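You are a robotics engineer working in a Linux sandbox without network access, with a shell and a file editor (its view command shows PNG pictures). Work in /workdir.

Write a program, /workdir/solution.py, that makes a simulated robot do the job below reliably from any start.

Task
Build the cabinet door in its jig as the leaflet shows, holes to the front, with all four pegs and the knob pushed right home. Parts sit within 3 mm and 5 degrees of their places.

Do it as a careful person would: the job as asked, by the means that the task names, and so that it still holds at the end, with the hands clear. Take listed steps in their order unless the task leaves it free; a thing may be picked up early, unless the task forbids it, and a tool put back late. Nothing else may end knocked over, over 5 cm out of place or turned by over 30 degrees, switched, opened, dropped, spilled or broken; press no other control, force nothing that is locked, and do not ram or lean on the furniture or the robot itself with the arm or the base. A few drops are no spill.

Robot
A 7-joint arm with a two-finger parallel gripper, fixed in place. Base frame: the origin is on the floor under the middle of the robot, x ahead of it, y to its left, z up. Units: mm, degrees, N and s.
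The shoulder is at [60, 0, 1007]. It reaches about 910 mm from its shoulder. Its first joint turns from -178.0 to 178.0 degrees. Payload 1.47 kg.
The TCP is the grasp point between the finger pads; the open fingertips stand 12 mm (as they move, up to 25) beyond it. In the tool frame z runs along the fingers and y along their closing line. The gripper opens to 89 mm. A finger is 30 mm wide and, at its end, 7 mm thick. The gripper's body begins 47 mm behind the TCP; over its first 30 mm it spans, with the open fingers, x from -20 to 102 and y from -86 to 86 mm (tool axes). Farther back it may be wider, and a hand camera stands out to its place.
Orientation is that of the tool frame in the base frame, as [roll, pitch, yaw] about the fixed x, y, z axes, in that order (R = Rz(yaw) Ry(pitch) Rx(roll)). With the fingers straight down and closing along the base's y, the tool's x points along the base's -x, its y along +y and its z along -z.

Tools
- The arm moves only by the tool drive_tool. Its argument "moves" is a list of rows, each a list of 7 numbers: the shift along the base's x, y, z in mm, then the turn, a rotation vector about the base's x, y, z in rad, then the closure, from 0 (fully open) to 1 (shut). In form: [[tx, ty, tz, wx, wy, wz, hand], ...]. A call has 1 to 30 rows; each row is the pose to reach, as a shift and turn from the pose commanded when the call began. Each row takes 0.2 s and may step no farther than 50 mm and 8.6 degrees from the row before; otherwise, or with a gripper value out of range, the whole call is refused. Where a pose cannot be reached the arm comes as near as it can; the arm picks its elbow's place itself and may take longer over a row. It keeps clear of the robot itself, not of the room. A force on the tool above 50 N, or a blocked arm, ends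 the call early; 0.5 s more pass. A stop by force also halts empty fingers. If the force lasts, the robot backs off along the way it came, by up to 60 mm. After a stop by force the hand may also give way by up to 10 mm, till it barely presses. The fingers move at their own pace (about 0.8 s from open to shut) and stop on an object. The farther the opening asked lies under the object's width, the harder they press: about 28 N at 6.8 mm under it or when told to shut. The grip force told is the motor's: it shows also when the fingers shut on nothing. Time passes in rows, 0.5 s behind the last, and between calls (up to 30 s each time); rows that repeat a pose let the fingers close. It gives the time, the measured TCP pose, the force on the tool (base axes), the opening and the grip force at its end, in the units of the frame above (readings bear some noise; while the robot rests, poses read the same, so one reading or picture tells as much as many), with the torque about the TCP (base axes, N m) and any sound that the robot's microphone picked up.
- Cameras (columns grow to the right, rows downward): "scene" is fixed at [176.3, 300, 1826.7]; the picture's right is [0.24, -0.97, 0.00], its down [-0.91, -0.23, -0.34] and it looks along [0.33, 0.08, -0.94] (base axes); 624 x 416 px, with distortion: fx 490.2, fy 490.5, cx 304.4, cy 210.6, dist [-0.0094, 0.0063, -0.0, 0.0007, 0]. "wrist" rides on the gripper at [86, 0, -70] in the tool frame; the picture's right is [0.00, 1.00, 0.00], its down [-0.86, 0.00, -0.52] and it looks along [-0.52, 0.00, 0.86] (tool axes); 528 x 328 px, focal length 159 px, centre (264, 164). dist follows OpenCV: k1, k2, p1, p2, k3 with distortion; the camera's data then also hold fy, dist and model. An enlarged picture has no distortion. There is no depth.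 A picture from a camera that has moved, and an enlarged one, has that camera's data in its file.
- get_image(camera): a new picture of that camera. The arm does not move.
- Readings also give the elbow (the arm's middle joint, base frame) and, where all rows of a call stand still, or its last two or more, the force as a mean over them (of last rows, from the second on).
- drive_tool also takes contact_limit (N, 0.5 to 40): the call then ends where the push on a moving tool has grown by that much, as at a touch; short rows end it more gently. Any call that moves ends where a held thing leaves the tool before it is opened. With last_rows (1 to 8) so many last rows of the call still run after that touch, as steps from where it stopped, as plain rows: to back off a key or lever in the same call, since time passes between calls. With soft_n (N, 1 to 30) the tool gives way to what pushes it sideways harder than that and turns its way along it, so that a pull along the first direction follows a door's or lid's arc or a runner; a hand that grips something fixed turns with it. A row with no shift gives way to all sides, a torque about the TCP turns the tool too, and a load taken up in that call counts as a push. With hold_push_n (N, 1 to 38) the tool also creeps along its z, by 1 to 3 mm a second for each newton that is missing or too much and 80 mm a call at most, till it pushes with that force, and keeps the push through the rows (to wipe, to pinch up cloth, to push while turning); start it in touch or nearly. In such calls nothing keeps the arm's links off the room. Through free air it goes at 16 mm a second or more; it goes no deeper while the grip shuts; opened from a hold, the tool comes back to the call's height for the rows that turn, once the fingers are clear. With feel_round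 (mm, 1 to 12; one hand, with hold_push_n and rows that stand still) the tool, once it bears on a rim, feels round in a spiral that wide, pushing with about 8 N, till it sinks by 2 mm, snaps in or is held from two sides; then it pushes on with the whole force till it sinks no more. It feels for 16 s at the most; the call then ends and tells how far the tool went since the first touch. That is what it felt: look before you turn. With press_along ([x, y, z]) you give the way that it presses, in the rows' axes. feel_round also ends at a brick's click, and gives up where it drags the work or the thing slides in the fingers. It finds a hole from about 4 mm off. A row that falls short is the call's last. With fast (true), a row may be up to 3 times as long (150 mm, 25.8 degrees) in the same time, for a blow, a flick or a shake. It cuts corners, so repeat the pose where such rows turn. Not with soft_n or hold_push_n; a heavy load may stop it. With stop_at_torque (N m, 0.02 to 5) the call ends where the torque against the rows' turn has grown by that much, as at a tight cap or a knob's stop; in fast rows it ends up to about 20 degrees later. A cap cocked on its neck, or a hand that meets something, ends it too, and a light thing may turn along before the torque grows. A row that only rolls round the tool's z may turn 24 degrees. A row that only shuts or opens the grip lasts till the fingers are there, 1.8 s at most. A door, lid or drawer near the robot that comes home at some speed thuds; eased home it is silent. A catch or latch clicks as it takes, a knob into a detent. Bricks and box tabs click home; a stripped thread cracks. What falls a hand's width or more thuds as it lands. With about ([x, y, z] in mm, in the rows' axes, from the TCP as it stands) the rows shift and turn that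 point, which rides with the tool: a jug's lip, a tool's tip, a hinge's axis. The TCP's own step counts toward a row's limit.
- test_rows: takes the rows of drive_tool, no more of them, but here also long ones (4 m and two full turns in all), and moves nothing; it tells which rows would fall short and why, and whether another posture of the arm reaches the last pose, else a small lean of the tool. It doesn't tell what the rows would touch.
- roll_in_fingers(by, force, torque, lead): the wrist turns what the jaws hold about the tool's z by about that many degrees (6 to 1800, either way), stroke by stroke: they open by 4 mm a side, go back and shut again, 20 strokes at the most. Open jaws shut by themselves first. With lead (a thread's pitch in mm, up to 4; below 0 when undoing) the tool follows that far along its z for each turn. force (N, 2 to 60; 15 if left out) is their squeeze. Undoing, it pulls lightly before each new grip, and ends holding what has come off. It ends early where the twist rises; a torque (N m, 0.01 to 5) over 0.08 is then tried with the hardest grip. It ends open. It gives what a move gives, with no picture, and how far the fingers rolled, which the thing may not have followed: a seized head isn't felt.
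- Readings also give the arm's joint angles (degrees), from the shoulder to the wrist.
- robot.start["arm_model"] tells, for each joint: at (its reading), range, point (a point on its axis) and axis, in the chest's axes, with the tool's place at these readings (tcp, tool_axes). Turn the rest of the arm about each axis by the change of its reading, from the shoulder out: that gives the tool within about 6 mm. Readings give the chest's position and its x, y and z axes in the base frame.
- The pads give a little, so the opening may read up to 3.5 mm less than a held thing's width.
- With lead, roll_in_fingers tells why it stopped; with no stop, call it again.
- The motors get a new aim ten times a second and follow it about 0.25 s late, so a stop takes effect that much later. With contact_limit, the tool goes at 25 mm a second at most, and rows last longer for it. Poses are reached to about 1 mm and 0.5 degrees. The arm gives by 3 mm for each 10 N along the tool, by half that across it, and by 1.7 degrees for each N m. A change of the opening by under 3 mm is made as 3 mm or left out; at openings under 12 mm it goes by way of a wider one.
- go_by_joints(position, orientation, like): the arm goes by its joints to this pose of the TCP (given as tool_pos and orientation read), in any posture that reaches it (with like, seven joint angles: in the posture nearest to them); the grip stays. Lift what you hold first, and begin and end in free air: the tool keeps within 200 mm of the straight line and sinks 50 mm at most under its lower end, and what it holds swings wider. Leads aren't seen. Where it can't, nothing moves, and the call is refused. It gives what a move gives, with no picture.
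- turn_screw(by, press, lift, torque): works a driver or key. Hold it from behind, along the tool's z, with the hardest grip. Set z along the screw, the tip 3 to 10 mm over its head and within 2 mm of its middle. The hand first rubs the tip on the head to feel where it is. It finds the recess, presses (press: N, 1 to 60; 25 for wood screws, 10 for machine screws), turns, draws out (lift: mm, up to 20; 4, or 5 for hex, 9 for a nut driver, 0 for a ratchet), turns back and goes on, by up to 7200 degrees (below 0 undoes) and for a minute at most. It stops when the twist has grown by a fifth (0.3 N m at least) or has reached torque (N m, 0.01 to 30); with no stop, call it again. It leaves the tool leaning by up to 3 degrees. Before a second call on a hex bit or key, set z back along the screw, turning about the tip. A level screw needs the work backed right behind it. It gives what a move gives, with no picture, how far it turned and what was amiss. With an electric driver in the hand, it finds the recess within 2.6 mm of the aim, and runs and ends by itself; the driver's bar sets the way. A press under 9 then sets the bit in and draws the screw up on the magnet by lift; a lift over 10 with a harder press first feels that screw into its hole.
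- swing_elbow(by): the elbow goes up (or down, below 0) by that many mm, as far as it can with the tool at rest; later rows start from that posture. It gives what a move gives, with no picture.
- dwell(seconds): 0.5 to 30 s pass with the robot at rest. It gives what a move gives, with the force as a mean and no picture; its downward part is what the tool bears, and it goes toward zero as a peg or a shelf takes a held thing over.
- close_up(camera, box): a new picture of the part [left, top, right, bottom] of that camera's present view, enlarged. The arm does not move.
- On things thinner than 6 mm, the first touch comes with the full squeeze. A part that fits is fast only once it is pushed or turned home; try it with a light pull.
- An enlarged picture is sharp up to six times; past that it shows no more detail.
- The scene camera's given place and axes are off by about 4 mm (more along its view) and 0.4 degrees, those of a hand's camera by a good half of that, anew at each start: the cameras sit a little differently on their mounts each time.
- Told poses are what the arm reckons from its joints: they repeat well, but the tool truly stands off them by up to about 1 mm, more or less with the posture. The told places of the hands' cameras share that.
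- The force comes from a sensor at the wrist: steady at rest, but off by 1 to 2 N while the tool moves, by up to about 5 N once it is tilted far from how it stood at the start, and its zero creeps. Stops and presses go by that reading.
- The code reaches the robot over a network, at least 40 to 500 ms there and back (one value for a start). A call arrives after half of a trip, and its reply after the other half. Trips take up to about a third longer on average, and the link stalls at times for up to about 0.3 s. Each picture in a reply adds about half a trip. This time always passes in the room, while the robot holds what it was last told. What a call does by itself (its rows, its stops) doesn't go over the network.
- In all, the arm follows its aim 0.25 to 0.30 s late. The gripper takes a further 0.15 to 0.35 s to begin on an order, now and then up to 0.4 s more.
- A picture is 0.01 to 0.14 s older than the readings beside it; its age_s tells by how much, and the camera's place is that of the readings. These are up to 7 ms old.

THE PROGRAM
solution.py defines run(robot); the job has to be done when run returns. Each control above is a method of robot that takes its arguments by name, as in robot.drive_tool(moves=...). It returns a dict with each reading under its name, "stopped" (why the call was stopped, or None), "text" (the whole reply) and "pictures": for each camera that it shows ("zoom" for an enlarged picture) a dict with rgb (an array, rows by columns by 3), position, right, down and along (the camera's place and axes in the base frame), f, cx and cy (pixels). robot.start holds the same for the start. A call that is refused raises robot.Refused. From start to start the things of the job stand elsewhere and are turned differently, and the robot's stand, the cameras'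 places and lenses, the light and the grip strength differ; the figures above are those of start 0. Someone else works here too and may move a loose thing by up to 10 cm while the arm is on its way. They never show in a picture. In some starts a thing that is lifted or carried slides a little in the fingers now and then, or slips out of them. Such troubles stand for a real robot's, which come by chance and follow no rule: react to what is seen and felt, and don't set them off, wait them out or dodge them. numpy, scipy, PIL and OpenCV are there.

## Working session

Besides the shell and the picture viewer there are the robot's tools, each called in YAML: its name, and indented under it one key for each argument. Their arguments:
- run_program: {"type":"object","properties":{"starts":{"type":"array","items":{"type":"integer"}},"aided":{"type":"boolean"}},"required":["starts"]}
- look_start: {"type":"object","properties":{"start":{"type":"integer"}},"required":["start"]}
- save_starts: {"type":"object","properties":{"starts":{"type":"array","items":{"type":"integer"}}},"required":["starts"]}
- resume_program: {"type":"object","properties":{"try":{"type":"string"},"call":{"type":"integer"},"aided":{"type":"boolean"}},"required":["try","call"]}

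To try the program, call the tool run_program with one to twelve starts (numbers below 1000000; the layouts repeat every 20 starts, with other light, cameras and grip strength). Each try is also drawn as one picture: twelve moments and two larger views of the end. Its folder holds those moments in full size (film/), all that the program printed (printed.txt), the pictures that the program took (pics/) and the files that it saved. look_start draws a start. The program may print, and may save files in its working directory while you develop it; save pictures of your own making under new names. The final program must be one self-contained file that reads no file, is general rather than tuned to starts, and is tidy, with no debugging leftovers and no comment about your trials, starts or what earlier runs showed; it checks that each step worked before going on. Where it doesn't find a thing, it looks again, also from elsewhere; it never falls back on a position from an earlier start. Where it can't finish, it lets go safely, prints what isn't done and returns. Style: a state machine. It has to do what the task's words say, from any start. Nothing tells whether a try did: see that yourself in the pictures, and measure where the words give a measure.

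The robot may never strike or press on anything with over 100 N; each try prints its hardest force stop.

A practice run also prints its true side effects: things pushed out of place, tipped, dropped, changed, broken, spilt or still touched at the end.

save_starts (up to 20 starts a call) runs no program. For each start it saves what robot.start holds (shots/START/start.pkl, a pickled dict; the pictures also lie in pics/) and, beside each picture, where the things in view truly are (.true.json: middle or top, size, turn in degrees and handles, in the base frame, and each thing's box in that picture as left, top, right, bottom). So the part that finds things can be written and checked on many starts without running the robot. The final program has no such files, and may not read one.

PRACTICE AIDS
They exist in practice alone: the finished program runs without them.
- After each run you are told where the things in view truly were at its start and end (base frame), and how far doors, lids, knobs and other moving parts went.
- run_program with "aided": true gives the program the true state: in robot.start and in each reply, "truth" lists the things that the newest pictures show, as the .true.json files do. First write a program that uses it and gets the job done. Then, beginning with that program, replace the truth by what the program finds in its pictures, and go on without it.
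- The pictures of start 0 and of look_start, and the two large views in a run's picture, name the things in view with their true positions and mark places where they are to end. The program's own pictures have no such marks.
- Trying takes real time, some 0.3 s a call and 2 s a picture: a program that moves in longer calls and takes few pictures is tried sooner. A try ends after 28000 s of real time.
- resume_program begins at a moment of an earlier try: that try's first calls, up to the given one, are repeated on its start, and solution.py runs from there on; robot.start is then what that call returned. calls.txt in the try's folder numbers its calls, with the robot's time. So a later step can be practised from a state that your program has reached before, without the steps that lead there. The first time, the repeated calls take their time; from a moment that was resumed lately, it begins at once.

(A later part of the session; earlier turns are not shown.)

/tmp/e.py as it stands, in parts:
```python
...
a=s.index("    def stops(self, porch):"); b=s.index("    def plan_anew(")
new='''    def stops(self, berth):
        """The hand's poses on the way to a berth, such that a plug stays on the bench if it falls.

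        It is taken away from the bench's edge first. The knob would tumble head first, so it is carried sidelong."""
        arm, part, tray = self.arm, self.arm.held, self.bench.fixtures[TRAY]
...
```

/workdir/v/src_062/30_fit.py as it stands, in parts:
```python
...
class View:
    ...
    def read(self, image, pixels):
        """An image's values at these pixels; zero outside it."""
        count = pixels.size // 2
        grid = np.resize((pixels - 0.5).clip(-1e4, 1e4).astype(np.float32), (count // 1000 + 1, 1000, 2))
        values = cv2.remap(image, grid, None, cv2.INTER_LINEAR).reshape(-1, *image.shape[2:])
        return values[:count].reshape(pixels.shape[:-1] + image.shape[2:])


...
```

run_program:
  starts: [498,499,500,501,502,503,504,505,506]

```text
start 498: the program ran to its end; ended at 913 s after 536 calls; force stops 0; side effects: none; picture: runs/064_start498/film.png
truly, at the start (base frame, mm): hinge stile middle [369.0, 409.0, 762.0], turned -54.0 degrees; knob stile middle [342.0, 302.0, 762.0], turned -50.0 degrees; end rail middle [177.0, 523.0, 829.0], turned -45.0 degrees; middle rail middle [233.0, 580.0, 829.0], turned -45.0 degrees; end rail middle [290.0, 636.0, 829.0], turned 135.0 degrees; door panel middle [601.0, 233.0, 808.0], turned -45.0 degrees; door panel middle [650.0, 283.0, 808.0], turned -45.0 degrees; square peg middle [491.0, 209.0, 766.0], turned -45.0 degrees; square peg middle [524.0, 177.0, 766.0], turned -41.0 degrees; square peg middle [557.0, 139.0, 766.0], turned -48.0 degrees; square peg middle [576.0, 124.0, 766.0], turned -45.0 degrees; wooden knob middle [671.0, 35.0, 751.0], turned -91.0 degrees
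truly, at the end (base frame, mm): hinge stile middle [449.0, 449.0, 802.0], turned -45.0 degrees; knob stile middle [449.0, 449.0, 957.0], turned -45.0 degrees; end rail middle [359.0, 539.0, 880.0], turned -45.0 degrees; middle rail middle [449.0, 449.0, 880.0], turned -45.0 degrees; end rail middle [539.0, 359.0, 880.0], turned 135.0 degrees; door panel middle [404.0, 493.0, 879.0], turned -45.0 degrees; door panel middle [494.0, 403.0, 879.0], turned -45.0 degrees; square peg middle [351.0, 531.0, 950.0], turned -45.0 degrees; square peg middle [532.0, 351.0, 810.0], turned -46.0 degrees; square peg middle [351.0, 532.0, 810.0], turned -45.0 degrees; square peg middle [531.0, 352.0, 950.0], turned 46.0 degrees; wooden knob middle [485.0, 387.0, 961.0], turned 135.0 degrees
carry: the part has left the fingers
carry: the part has left the fingers
The door is built.

start 499: the program ran to its end; ended at 875 s after 491 calls; force stops 0; side effects: none; picture: runs/064_start499/film.png
truly, at the start (base frame, mm): hinge stile middle [398.0, 295.0, 762.0], turned -41.0 degrees; knob stile middle [308.0, 257.0, 762.0], turned -49.0 degrees; end rail middle [177.0, 453.0, 829.0], turned -45.0 degrees; middle rail middle [233.0, 509.0, 829.0], turned -45.0 degrees; end rail middle [290.0, 566.0, 829.0], turned 135.0 degrees; door panel middle [601.0, 163.0, 808.0], turned -45.0 degrees; door panel middle [650.0, 212.0, 808.0], turned -45.0 degrees; square peg middle [496.0, 138.0, 766.0], turned -46.0 degrees; square peg middle [515.0, 113.0, 766.0], turned -49.0 degrees; square peg middle [550.0, 83.0, 766.0], turned -49.0 degrees; square peg middle [576.0, 53.0, 766.0], turned -45.0 degrees; wooden knob middle [671.0, -24.0, 751.0], turned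 121.0 degrees
truly, at the end (base frame, mm): hinge stile middle [449.0, 378.0, 802.0], turned -45.0 degrees; knob stile middle [449.0, 378.0, 957.0], turned -45.0 degrees; end rail middle [359.0, 468.0, 880.0], turned -45.0 degrees; middle rail middle [449.0, 378.0, 880.0], turned -45.0 degrees; end rail middle [539.0, 288.0, 880.0], turned 135.0 degrees; door panel middle [404.0, 423.0, 879.0], turned -45.0 degrees; door panel middle [494.0, 333.0, 879.0], turned -45.0 degrees; square peg middle [532.0, 280.0, 950.0], turned -45.0 degrees; square peg middle [531.0, 280.0, 810.0], turned -45.0 degrees; square peg middle [351.0, 461.0, 950.0], turned -45.0 degrees; square peg middle [351.0, 461.0, 810.0], turned -45.0 degrees; wooden knob middle [486.0, 316.0, 961.0], turned 137.0 degrees
fit: the part has left the fingers
The door is built.

start 500: the program ran to its end; ended at 805 s after 452 calls; force stops 0; side effects: none; picture: runs/064_start500/film.png
truly, at the start (base frame, mm): hinge stile middle [404.0, 416.0, 762.0], turned -43.0 degrees; knob stile middle [344.0, 390.0, 762.0], turned -48.0 degrees; end rail middle [212.0, 559.0, 829.0], turned -45.0 degrees; middle rail middle [269.0, 615.0, 829.0], turned -45.0 degrees; end rail middle [325.0, 672.0, 829.0], turned 135.0 degrees; door panel middle [636.0, 269.0, 808.0], turned -45.0 degrees; door panel middle [686.0, 318.0, 808.0], turned -45.0 degrees; square peg middle [527.0, 244.0, 766.0], turned -45.0 degrees; square peg middle [550.0, 215.0, 766.0], turned -43.0 degrees; square peg middle [583.0, 187.0, 766.0], turned -45.0 degrees; square peg middle [607.0, 159.0, 766.0], turned -42.0 degrees; wooden knob middle [649.0, 122.0, 772.0], turned -45.0 degrees
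truly, at the end (base frame, mm): hinge stile middle [484.0, 484.0, 802.0], turned -45.0 degrees; knob stile middle [484.0, 485.0, 957.0], turned -45.0 degrees; end rail middle [393.0, 575.0, 880.0], turned -45.0 degrees; middle rail middle [484.0, 485.0, 880.0], turned -45.0 degrees; end rail middle [574.0, 394.0, 880.0], turned 135.0 degrees; door panel middle [438.0, 530.0, 879.0], turned -45.0 degrees; door panel middle [528.0, 440.0, 879.0], turned -45.0 degrees; square peg middle [386.0, 568.0, 950.0], turned -45.0 degrees; square peg middle [386.0, 567.0, 810.0], turned -45.0 degrees; square peg middle [566.0, 388.0, 950.0], turned -45.0 degrees; square peg middle [566.0, 387.0, 810.0], turned -45.0 degrees; wooden knob middle [520.0, 423.0, 961.0], turned -3.0 degrees
carry: the part has left the fingers
The door is built.

start 501: the program ran to its end; ended at 738 s after 448 calls; force stops 0; side effects: none; picture: runs/064_start501/film.png
truly, at the start (base frame, mm): hinge stile middle [439.0, 244.0, 762.0], turned -46.0 degrees; knob stile middle [407.0, 179.0, 762.0], turned -46.0 degrees; end rail middle [247.0, 382.0, 829.0], turned -45.0 degrees; middle rail middle [304.0, 438.0, 829.0], turned -45.0 degrees; end rail middle [361.0, 495.0, 829.0], turned 135.0 degrees; door panel middle [672.0, 92.0, 808.0], turned -45.0 degrees; door panel middle [721.0, 142.0, 808.0], turned -45.0 degrees; square peg middle [561.0, 69.0, 766.0], turned -40.0 degrees; square peg middle [590.0, 39.0, 766.0], turned -45.0 degrees; square peg middle [619.0, 11.0, 766.0], turned -45.0 degrees; square peg middle [647.0, -18.0, 766.0], turned -45.0 degrees; wooden knob middle [739.0, -82.0, 760.0], turned -42.0 degrees
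truly, at the end (base frame, mm): hinge stile middle [519.0, 307.0, 802.0], turned -45.0 degrees; knob stile middle [520.0, 307.0, 957.0], turned -45.0 degrees; end rail middle [429.0, 397.0, 880.0], turned -45.0 degrees; middle rail middle [520.0, 307.0, 880.0], turned -45.0 degrees; end rail middle [610.0, 217.0, 880.0], turned 135.0 degrees; door panel middle [474.0, 353.0, 879.0], turned -45.0 degrees; door panel middle [565.0, 261.0, 879.0], turned -45.0 degrees; square peg middle [602.0, 209.0, 810.0], turned -45.0 degrees; square peg middle [422.0, 390.0, 810.0], turned -45.0 degrees; square peg middle [603.0, 210.0, 950.0], turned -45.0 degrees; square peg middle [422.0, 390.0, 950.0], turned -45.0 degrees; wooden knob middle [556.0, 245.0, 961.0], turned 135.0 degrees
The door is built.

start 502: the program ran to its end; ended at 990 s after 572 calls; force stops 0; side effects: shk knob on the floor; picture: runs/064_start502/film.png
truly, at the start (base frame, mm): hinge stile middle [379.0, 268.0, 762.0], turned -47.0 degrees; knob stile middle [296.0, 252.0, 762.0], turned -46.0 degrees; end rail middle [141.0, 417.0, 829.0], turned -45.0 degrees; middle rail middle [198.0, 474.0, 829.0], turned -45.0 degrees; end rail middle [254.0, 530.0, 829.0], turned 135.0 degrees; door panel middle [566.0, 127.0, 808.0], turned -45.0 degrees; door panel middle [615.0, 177.0, 808.0], turned -45.0 degrees; square peg middle [462.0, 100.0, 766.0], turned -52.0 degrees; square peg middle [489.0, 69.0, 766.0], turned -40.0 degrees; square peg middle [517.0, 37.0, 766.0], turned -40.0 degrees; square peg middle [541.0, 23.0, 766.0], turned -47.0 degrees; wooden knob middle [614.0, -63.0, 760.0], turned -64.0 degrees
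truly, at the end (base frame, mm): hinge stile middle [413.0, 343.0, 802.0], turned -45.0 degrees; knob stile middle [413.0, 343.0, 957.0], turned -45.0 degrees; end rail middle [323.0, 433.0, 880.0], turned -45.0 degrees; middle rail middle [413.0, 343.0, 880.0], turned -45.0 degrees; end rail middle [504.0, 253.0, 880.0], turned 135.0 degrees; door panel middle [368.0, 388.0, 879.0], turned -45.0 degrees; door panel middle [458.0, 298.0, 879.0], turned -45.0 degrees; square peg middle [496.0, 246.0, 950.0], turned -45.0 degrees; square peg middle [316.0, 425.0, 950.0], turned -45.0 degrees; square peg middle [496.0, 245.0, 810.0], turned -45.0 degrees; square peg middle [315.0, 426.0, 810.0], turned 135.0 degrees
carry: the part has left the fingers
carry: the part has left the fingers
carry: the part has left the fingers
Not done: knob

start 503: the program ran to its end; ended at 672 s after 422 calls; force stops 0; side effects: none; picture: runs/064_start503/film.png
truly, at the start (base frame, mm): hinge stile middle [433.0, 281.0, 762.0], turned -42.0 degrees; knob stile middle [371.0, 244.0, 762.0], turned -45.0 degrees; end rail middle [212.0, 417.0, 829.0], turned -45.0 degrees; middle rail middle [269.0, 474.0, 829.0], turned -45.0 degrees; end rail middle [325.0, 530.0, 829.0], turned 135.0 degrees; door panel middle [636.0, 127.0, 808.0], turned -45.0 degrees; door panel middle [686.0, 177.0, 808.0], turned -45.0 degrees; square peg middle [526.0, 104.0, 766.0], turned -39.0 degrees; square peg middle [566.0, 61.0, 766.0], turned -46.0 degrees; square peg middle [583.0, 46.0, 766.0], turned -45.0 degrees; square peg middle [612.0, 18.0, 766.0], turned -45.0 degrees; wooden knob middle [649.0, -20.0, 772.0], turned -45.0 degrees
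truly, at the end (base frame, mm): hinge stile middle [484.0, 343.0, 802.0], turned -45.0 degrees; knob stile middle [483.0, 344.0, 957.0], turned -45.0 degrees; end rail middle [393.0, 434.0, 880.0], turned -45.0 degrees; middle rail middle [483.0, 343.0, 880.0], turned -45.0 degrees; end rail middle [574.0, 253.0, 880.0], turned 135.0 degrees; door panel middle [438.0, 388.0, 879.0], turned -45.0 degrees; door panel middle [528.0, 298.0, 879.0], turned -45.0 degrees; square peg middle [567.0, 245.0, 810.0], turned -45.0 degrees; square peg middle [385.0, 426.0, 950.0], turned -44.0 degrees; square peg middle [566.0, 247.0, 950.0], turned -45.0 degrees; square peg middle [386.0, 425.0, 810.0], turned -45.0 degrees; wooden knob middle [520.0, 282.0, 961.0], turned -45.0 degrees
The door is built.

start 504: the program ran to its end; ended at 835 s after 435 calls; force stops 0; side effects: none; picture: runs/064_start504/film.png
truly, at the start (base frame, mm): hinge stile middle [505.0, 274.0, 762.0], turned -40.0 degrees; knob stile middle [440.0, 229.0, 762.0], turned -44.0 degrees; end rail middle [283.0, 417.0, 829.0], turned -45.0 degrees; middle rail middle [339.0, 474.0, 829.0], turned -45.0 degrees; end rail middle [396.0, 530.0, 829.0], turned 135.0 degrees; door panel middle [707.0, 127.0, 808.0], turned -45.0 degrees; door panel middle [757.0, 177.0, 808.0], turned -45.0 degrees; square peg middle [604.0, 103.0, 766.0], turned -47.0 degrees; square peg middle [634.0, 72.0, 766.0], turned -46.0 degrees; square peg middle [659.0, 43.0, 766.0], turned -48.0 degrees; square peg middle [681.0, 12.0, 766.0], turned -44.0 degrees; wooden knob middle [720.0, -20.0, 772.0], turned -45.0 degrees
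truly, at the end (base frame, mm): hinge stile middle [555.0, 343.0, 802.0], turned -45.0 degrees; knob stile middle [556.0, 342.0, 957.0], turned -45.0 degrees; end rail middle [465.0, 433.0, 880.0], turned -45.0 degrees; middle rail middle [555.0, 342.0, 880.0], turned -45.0 degrees; end rail middle [646.0, 252.0, 880.0], turned 135.0 degrees; door panel middle [509.0, 388.0, 879.0], turned -45.0 degrees; door panel middle [600.0, 298.0, 879.0], turned -45.0 degrees; square peg middle [639.0, 245.0, 950.0], turned -45.0 degrees; square peg middle [458.0, 425.0, 950.0], turned -45.0 degrees; square peg middle [638.0, 245.0, 810.0], turned -45.0 degrees; square peg middle [457.0, 425.0, 810.0], turned -45.0 degrees; wooden knob middle [592.0, 280.0, 961.0], turned 135.0 degrees
The door is built.

start 505: the program ran to its end; ended at 761 s after 418 calls; force stops 0; side effects: none; picture: runs/064_start505/film.png
truly, at the start (base frame, mm): hinge stile middle [355.0, 280.0, 762.0], turned -51.0 degrees; knob stile middle [304.0, 226.0, 762.0], turned -44.0 degrees; end rail middle [141.0, 417.0, 829.0], turned -45.0 degrees; middle rail middle [198.0, 474.0, 829.0], turned -45.0 degrees; end rail middle [254.0, 530.0, 829.0], turned 135.0 degrees; door panel middle [566.0, 127.0, 808.0], turned -45.0 degrees; door panel middle [615.0, 177.0, 808.0], turned -45.0 degrees; square peg middle [456.0, 103.0, 766.0], turned -45.0 degrees; square peg middle [489.0, 69.0, 766.0], turned -47.0 degrees; square peg middle [510.0, 46.0, 766.0], turned -46.0 degrees; square peg middle [549.0, 14.0, 766.0], turned -43.0 degrees; wooden knob middle [612.0, -81.0, 751.0], turned 140.0 degrees
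truly, at the end (base frame, mm): hinge stile middle [413.0, 343.0, 802.0], turned -45.0 degrees; knob stile middle [413.0, 343.0, 957.0], turned -45.0 degrees; end rail middle [323.0, 434.0, 880.0], turned -45.0 degrees; middle rail middle [413.0, 343.0, 880.0], turned -45.0 degrees; end rail middle [503.0, 253.0, 880.0], turned 135.0 degrees; door panel middle [368.0, 388.0, 879.0], turned -45.0 degrees; door panel middle [459.0, 297.0, 879.0], turned -45.0 degrees; square peg middle [315.0, 426.0, 950.0], turned -45.0 degrees; square peg middle [496.0, 245.0, 810.0], turned -45.0 degrees; square peg middle [315.0, 426.0, 810.0], turned -45.0 degrees; square peg middle [496.0, 246.0, 950.0], turned -45.0 degrees; wooden knob middle [450.0, 281.0, 961.0], turned -45.0 degrees
The door is built.

start 506: the program ran to its end; ended at 802 s after 441 calls; force stops 0; side effects: none; picture: runs/064_start506/film.png
truly, at the start (base frame, mm): hinge stile middle [328.0, 322.0, 762.0], turned -43.0 degrees; knob stile middle [258.0, 271.0, 762.0], turned -58.0 degrees; end rail middle [106.0, 453.0, 829.0], turned -45.0 degrees; middle rail middle [163.0, 509.0, 829.0], turned -45.0 degrees; end rail middle [219.0, 566.0, 829.0], turned 135.0 degrees; door panel middle [530.0, 163.0, 808.0], turned -45.0 degrees; door panel middle [580.0, 212.0, 808.0], turned -45.0 degrees; square peg middle [428.0, 136.0, 766.0], turned -53.0 degrees; square peg middle [452.0, 104.0, 766.0], turned -44.0 degrees; square peg middle [488.0, 75.0, 766.0], turned -44.0 degrees; square peg middle [506.0, 53.0, 766.0], turned -45.0 degrees; wooden knob middle [538.0, -22.0, 751.0], turned -176.0 degrees
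truly, at the end (base frame, mm): hinge stile middle [378.0, 378.0, 802.0], turned -45.0 degrees; knob stile middle [377.0, 379.0, 957.0], turned -45.0 degrees; end rail middle [287.0, 469.0, 880.0], turned -45.0 degrees; middle rail middle [378.0, 378.0, 880.0], turned -45.0 degrees; end rail middle [468.0, 288.0, 880.0], turned 135.0 degrees; door panel middle [333.0, 422.0, 879.0], turned -45.0 degrees; door panel middle [423.0, 333.0, 879.0], turned -45.0 degrees; square peg middle [461.0, 281.0, 950.0], turned -45.0 degrees; square peg middle [280.0, 461.0, 810.0], turned -45.0 degrees; square peg middle [279.0, 461.0, 950.0], turned -45.0 degrees; square peg middle [460.0, 281.0, 810.0], turned -45.0 degrees; wooden knob middle [414.0, 316.0, 961.0], turned 135.0 degrees
The door is built.
```

View /workdir/runs/064_start502/film.png

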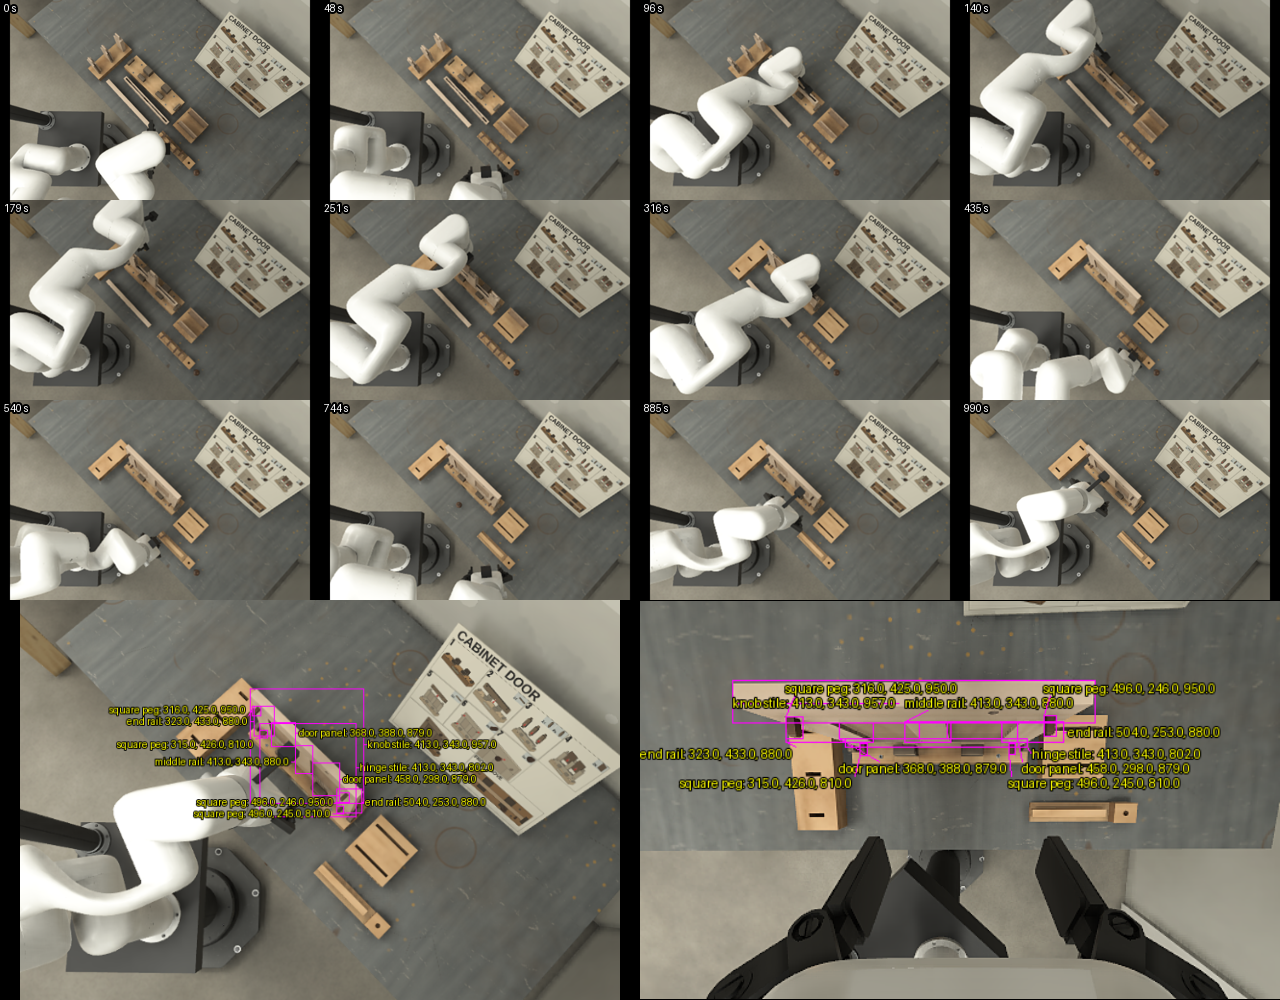

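```bash
cd /workdir; awk '{printf "%s:%s:%s ", $1,$2,substr($4,1,2)}' runs/064_start502/calls.txt | tr ' ' '\n' | sed -n '440,510p' | tr '\n' ' '; echo; ls runs/064_start502/pics | grep png | tail -75 | head -24 | tr '\n' ' '; ls runs/064_start502; cat tools/knobs.py; cat tools/kpath.py | head -30
```

```text
440:705.4:dr 441:708.4:dr 442:709.8:dr 443:711.8:dr 444:714.1:dr 445:716.8:dr 446:718.0:dr 447:720.6:dr 448:722.6:dr 449:723.9:sw 450:725.7:dr 451:726.1:cl 452:726.2:cl 453:726.4:cl 454:728.9:dr 455:729.3:cl 456:729.4:cl 457:734.0:dr 458:734.4:cl 459:734.5:cl 460:739.9:dr 461:744.3:dr 462:744.7:cl 463:744.8:cl 464:745.4:cl 465:745.5:cl 466:766.6:dr 467:769.9:dr 468:770.3:cl 469:782.9:dr 470:785.9:dr 471:787.7:dr 472:788.5:dr 473:790.1:dr 474:792.1:dr 475:795.7:dr 476:799.2:dr 477:802.6:dr 478:805.0:dr 479:805.7:dr 480:806.9:dr 481:809.5:dr 482:811.5:dr 483:815.5:dr 484:816.6:sw 485:818.4:dr 486:818.8:cl 487:818.9:cl 488:819.0:cl 489:821.5:dr 490:821.9:cl 491:822.0:cl 492:826.6:dr 493:827.0:cl 494:827.1:cl 495:832.4:dr 496:836.8:dr 497:837.2:cl 498:837.3:cl 499:837.9:cl 500:838.0:cl 501:852.8:dr 502:853.8:dr 503:854.2:cl 504:854.3:cl 505:859.5:dr 506:860.8:sw 507:861.2:cl 508:861.3:cl 509:864.7:dr 510:865.1:cl 
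454_zoom.png 472_zoom.png 473_zoom.png 475_zoom.png 476_zoom.png 483_zoom.png 496_zoom.png 497_zoom.png 498_zoom.png 500_zoom.png 501_zoom.png 503_zoom.png 504_zoom.png 508_zoom.png 509_zoom.png 510_zoom.png 511_zoom.png 514_zoom.png 533_zoom.png 534_zoom.png 535_zoom.png 537_zoom.png 538_zoom.png 540_zoom.png calls.txt
film
film.png
pics
printed.txt
solution.py
import re,glob,numpy as np
tot=0
for f in sorted(glob.glob('runs/0*/log.txt')):
    if f<'runs/019': continue
    L=open(f).read().split('\n'); st=''
    if any(l.startswith('== grasp knob cpu') for l in L): tot+=1
    for i,l in enumerate(L):
        if l.startswith('== '): st=l
        if ('TROUBLE the part has left' in l or 'own release' in l) and ' knob cpu' in st:
            pos=[re.search(r'-> \[([^\]]*)\]',x).group(1) for x in L[max(0,i-8):i] if '-> [' in x][-2:]
            tr=[re.sub(' +',' ',x.split('knob')[1]) for x in L[i-4:i+30] if 'TRUE wooden knob' in x]
            print(f[5:17],'OWN' if 'own' in l else '',st.split()[1],[np.array(p.split(),float).round().astype(int).tolist() for p in pos],'|'.join(tr[:4]))
print(tot)
# kpath.py L..: dry run of the knob step; prints the knob's place and head direction after each call
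import sys
A=sys.argv[1:]; sys.argv=sys.argv[:1]; __name__='x'
exec(open('/workdir/tools/fake.py').read())
for s in map(int,A):
    b=Dry(s); bench=b.bench; J=bench.jig.pose; t=time.time()
    for st in b.steps[:11]:
        part=bench.stock(st.kind)[0]; bench.loose.remove(part); part.pose=J@st.seat; st.part=part; st.done=True
    b.stand_at(shift(60,-50,280)@downward(0,25)); path=[]; note=b.arm._note
    def n(reply):
        note(reply)
        if b.arm.held:
            p=inv(J)@b.arm.held.pose; h=-p[:3,1]
            e='%d,%d,%d:%s'%(*(p[:3,3]/10).round(),'up' if h[2]>.8 else 'dn' if h[2]<-.8 else '%.0f'%heading(h))
            if not (abs(p[0,3]-70)<3 and p[1,3]>-60) and e not in path[-1:]: path.append(e)
    b.arm._note=n; b.find_jig=b.choose; b.run()
    print(s,'%.0fs'%(time.time()-t),'|'.join(o[4:] for o in b.out),' '.join(path),flush=True)
```

```bash
cd /workdir && python3 tools/knobs.py | cut -c1-200; OMP_NUM_THREADS=1 timeout 500 python3 tools/kpath.py 2 0 5 6 2>&1 | cut -c1-400; grep -n "KNOB" src/37_leaflet.py
```

```text
026_start100  carry [[365, -148, 93], [366, -148, 119]]  [ 372.8 -140.1 67. ] y0 t0| [ 472.6 -147.7 25. ] y168 t178| [ 471.1 -147.7 21. ] y168 t180| [ 471.9 -148.4 56. ] y168 t180
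026_start100  carry [[31, -107, 235], [44, -108, 236]]  [ 20. -111.7 210. ] y-39 t52| [-369.8 -454.5 -640. ] y-26 t103| [-561. -746.9 -719. ] y31 t179
026_start116  carry [[429, -120, 90], [381, -121, 93]]  [ 422.3 -142.4 69. ] y-133 t73| [ 372.1 -308.6 -407. ] y177 t96| [ 246.2 -539.1 -729. ] y132 t73
026_start117  carry [[0, -127, 91], [4, -126, 99]]  [ 0.1 -109.5 71. ] y31 t73| [ 32.6 -238.2 -7. ] y53 t27| [ 156.4 -408.6 -729. ] y-51 t73
028_start141  carry [[100, -118, 105], [101, -116, 60]]  [ 100. -111. 93.] y177 t99| [ 103.4 -168.3 11. ] y-171 t73| [ 103.4 -168.3 47. ] y-171 t73| [ 103.4 -168.3 171. ] y-171 t73
029_start157  fit [[100, -148, 91], [100, -146, 70]]  [ 99.9 -124.2 72. ] y30 t73| [ 50.4 -95.9 11. ] y-71 t73| [ 46.9 -68.3 11. ] y49 t73| [ 46.9 -68.3 11. ] y48 t73
034_start270  carry [[290, -112, 91], [70, -105, 232]]  [290.6 -94.4 80. ] y-2 t90| [ 17.1 -439.8 -430. ] y-12 t142| [ -80. -373.9 -718. ] y98 t146
037_start304  carry [[290, -113, 91], [152, -108, 180]]  [289. -94.7 79. ] y180 t90| [ 216.9 -111.5 14. ] y-177 t87| [ 215.4 -111.5 14. ] y-177 t87| [ 216.1 -110.8 49. ] y-177 t87
038_start313  carry [[283, -103, 93], [286, -106, 93]]  [ 271.1 -107.7 77. ] y-94 t70| [210.3 -94.9 22. ] y-0 t179| [210.3 -94.9 21. ] y-0 t180| [210.3 -94.9 55. ] y-0 t180
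039_start322 OWN grasp [[434, -157, 60], [435, -157, 103]]  [ 428.7 -144.8 56. ] y-19 t180| [ 430.1 -144.8 98. ] y-19 t180| [398.8 6.5 12. ] y28 t71| [398.8 6.5 11. ] y27 t73
039_start325 OWN grasp [[451, -151, 61], [257, -127, 160]]  [ 440.1 -158.8 46. ] y-175 t73| [ 245.6 -118.7 145. ] y123 t73| [283. -84. 17.] y-83 t99| [307.8 -97.4 11. ] y-52 t73
047_start382  carry [[97, -110, 232], [97, -110, 69]]  [ 103.4 -110.3 214. ] y81 t99| [ 48.2 -110.3 14. ] y95 t87| [ 55.3 -110.3 11. ] y109 t73| [ 55.3 -110.3 11. ] y108 t73
047_start394  carry [[94, -123, 86], [70, -105, 233]]  [ 95.8 -109.5 71. ] y156 t73| [ 53.3 -214.2 25. ] y166 t100| [ 231.5 -386.7 -718. ] y124 t135| [ 214.5 -389.6 -720. ] y120 t180
048_start141  carry [[100, -118, 105], [101, -117, 105]]  [ 99.2 -110.2 94. ] y175 t99| [ 89.2 -209.2 21. ] y155 t179| [ 88.5 -208.5 20. ] y155 t180| [ 88.5 -208.5 20. ] y154 t180
048_start304  carry [[291, -115, 89], [70, -107, 231]]  [290.4 -94.5 79. ] y180 t90| [ 31.2 -371.4 -187. ] y174 t72| [-107.1 -185.9 -729. ] y-176 t73
048_start382  carry [[106, -110, 87], [81, -105, 189]]  [ 91.4 -109.6 71. ] y106 t73| [ -4. -91.8 11. ] y57 t73| [ 25.6 -151.2 11. ] y139 t73| [ 25.6 -151.2 11. ] y140 t73
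058_start117  carry [[267, -95, 131], [267, -96, 105]]  [291.3 -95.1 105. ] y-56 t73| [169. -98.7 16. ] y-98 t94| [156.3 -98.8 11. ] y-60 t73| [157. -98.1 11. ] y-62 t73
058_start141  carry [[290, -102, 91], [124, -115, 103]]  [289.5 -95.6 78. ] y175 t99| [178.5 -56.6 11. ] y58 t72| [178.5 -56.6 11. ] y58 t73| [177.8 -57.3 11. ] y60 t73
059_start474  carry [[412, -109, 94], [266, -95, 104]]  [ 413.4 -134.5 71. ] y-140 t73| [217.5 -90. 23. ] y83 t125| [237.3 -98.5 20. ] y65 t180| [198.4 -97.7 11. ] y99 t73
059_start474  carry [[93, -110, 187], [91, -102, 211]]  [ 106.5 -109.1 171. ] y-74 t73| [ 105.8 -181.9 21. ] y66 t131| [ 98. -165.6 20. ] y67 t180| [ 98. -165.6 21. ] y67 t180
135
2 11s c15 g16 72/116^>9/0v PERCH s5,0|c4 g16 0/0>18/90v s0,0 43,-15,6:dn 43,-15,11:dn 29,-9,11:dn 29,-9,8:dn 29,-9,11:dn 29,-9,8:0 10,-11,21:0 10,-11,4:0 10,-11,9:0 10,-11,4:0 10,-11,2:0 10,-11,5:0 10,-11,17:0 7,-9,22:0 7,-9,22:-90
0 8s c8 g16 60/0^>30/90v s8,2 37,-14,7:up 37,-14,9:up 29,-9,8:up 29,-9,16:up 29,-9,8:0 7,-9,22:0 7,-9,22:-90
5 2s c4 g16 0/94>18/90v s0,0 44,-16,5:95 44,-16,7:95 29,-10,8:95 29,-10,8:-0 7,-9,25:-0 7,-9,22:-0 7,-9,22:-90
6 2s c34 g10 14/-74>18/90v s0,0 40,-17,5:18 40,-17,7:18 29,-10,8:18 29,-10,8:0 7,-9,22:0 7,-9,22:-90
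68:KNOB_LEAN = 17.6        # how far the stem of a lying knob points down
123:             for depth in (12.5, 10, 7.5) for aside in (-2, -9, -12) for tilt in (0, 9, KNOB_LEAN, 30, 45)]
124:    perches = [[turn(Z, yaw) @ turn(X, lean) for lean in (-KNOB_LEAN, 9) for yaw in (90, -90, 180)]]
125:    return Kind(KNOB, turns(Y, 24), [turn(X, -KNOB_LEAN), turn(X, 90)], grips, fan(ALONG_X, 28, [[0, -12, 0]]),
138:            Step('knob stile', stiles(KNOB_STILE, 28), shift(0, 0, 217.5)),
```

```bash
cd /workdir && cmp solution.py v/solution_062.py && cmp solution.py runs/064_start506/solution.py && cmp solution.py runs/062_start480/solution.py && echo same && wc -l solution.py && grep -n "print(\|open(\|\.save\|truth\|TODO\|DEBUG" solution.py; cat src/30_fit.py src/32_spot.py src/35_hand.py src/37_leaflet.py | grep -o '#.*\|""".*' | grep -v '^# ---' | cut -c1-140; python3 - <<'EOF'
import ast,re
s=open('/workdir/solution.py').read(); t=ast.parse(s)
names=[n.name for n in ast.walk(t) if isinstance(n,(ast.FunctionDef,ast.ClassDef))]+[x.id for n in t.body if isinstance(n,ast.Assign) for x in ast.walk(n.targets[0]) if isinstance(x,ast.Name)]+[a.asname or a.name for n in t.body if isinstance(n,(ast.Import,ast.ImportFrom)) for a in n.names]
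print('unused:',[n for n in set(names) if len(re.findall(r'\b'+n+r'\b',s))<2])
EOF
cat runs/06[234]_start*/printed.txt | sort | uniq -c; grep -l "left the fingers" runs/06[234]_start*/printed.txt | wc -l
```

```text
same
2400 solution.py
1926:                print(f'{state.__name__}: {trouble}')
2153:        print('Not done: ' + '; '.join(left) if left else 'The door is built.')
2179:        print('Not done:', ', '.join(step.name for step in self.steps if not step.done) or 'the last look at the door')
# Measuring: fitting shapes to the edges in pictures
"""The doubt about a pose: standard deviations along and about the axes of a pivot on it."""
"""What is learnt about a camera: how it sits off its told pose, and the tints that it gives to the bench."""
"""A picture with its camera, and the hand as it stood then."""
"""The warmth, the redness and the brightness of each pixel."""
"""One where the white arm is in the picture."""
"""Take the cooler half of the picture for the bench."""
"""How much each pixel looks like a kind of wood, from 0 to 1."""
"""Pixels (counted from the picture's corner) and depths of points."""
"""An image's values at these pixels; zero outside it."""
"""The edges that a view shows within `reach` mm across each visible edge of a thing."""
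# pixels a mm
# pixels by which a true edge may be off
"""How far each edge found lies from where the present poses put it, in pixels."""
"""How the edges move in the picture as a thing or a mount is nudged."""
"""The edges of some things in some views, as a linear problem in the unknown poses.
"""
"""For each guess and mark: the weight and the miss of the edge that suits it best."""
"""Draw each guess to the edges near it; return the best one."""
"""Settle a guess and the most promising of some that stray from it."""
"""The best of many guesses: from all over the range of doubt, then from along the first unknown's axes."""
"""Move the unknowns till the traced things fit the views; `things` may hide them.
"""
# Searching: where a shape lies, by a swarm of guesses that climb to what the views show
# pixels by which an edge may be missed, from the first guesses to the last
"""A level area on which things may lie."""
"""The pose raised or lowered till the shape lies on the plane z = 0."""
"""The level pose on the bench's top that is nearest to a pose."""
"""For each of some bearings: how clear, in percent, an edge of that bearing runs within `leeway` pixels."""
"""A view, made ready to be asked about many points at once."""
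"""The cells of points (x, y, z first, in the camera's axes), and whether no known thing hides them."""
"""Looks for a shape in some views, among known things."""
"""For each pose: how well the points suit the wood, and the share of them that is in sight."""
"""For each pose: the share of the shape's edges that are found."""
"""Guesses on an area in these rests; with a height, also guesses above it and in any attitude."""
"""The best poses that put the shape's corners so far apart."""
"""The best poses near these guesses, the best first; unless `free`, they move only in a plane."""
"""Measure the shape near a pose, at which it may be known to lie level; return (rating, thing)."""
# The hand, in tool axes
# the opening with which both fingertips push an edge
"""How far the fingertips stand beyond the TCP: they swing on 55 mm links."""
"""The hand pointing down with its camera toward -y, then tilted to point toward +y, then yawed."""
"""The shut hand in an attitude, with the lowest edge of its fingertips on the origin."""
"""The hand's pose once it has raised the edge at its fingertips about a pivot; it leans a little as it rises."""
# The parts' kinds, and the leaflet's steps
# the tool's pose on the part
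# how far the part reaches in between the fingers
# how far it lies askew in them while they are open
"""How the part tips in the shut fingers as it is lifted."""
# turns that leave it as it is
# turns in which it lies still
# grips in which it can be fitted
# grips in which it can only be moved
# groups of turns in which to set it down for a new grip, the best first
# where the shut fingers press it home
# how far from its seat it has to enter an opening
# it is a tight fit and goes in from the front, not from above
# the part's pose on the jig
# the part that sits there
# it was seen to be right home
"""The grip that has a point `depth` behind the fingertips and `aside` from their middle."""
"""Grips that close along the x of `axes`, from several directions, with more or less of the pads."""
# tilts that lower the camera
# how far the stem of a lying knob points down
# how far from flat a stile that stood top down is let go, to sink onto its side
# the camera should see one of the panel's side edges
"""The steps, in their order."""
unused: ['__post_init__']
      1 Not done: knob
     26 The door is built.
     13 carry: the part has left the fingers
      1 fit: the part has left the fingers
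      1 fit: the right panel has slid too far in the fingers
8
```

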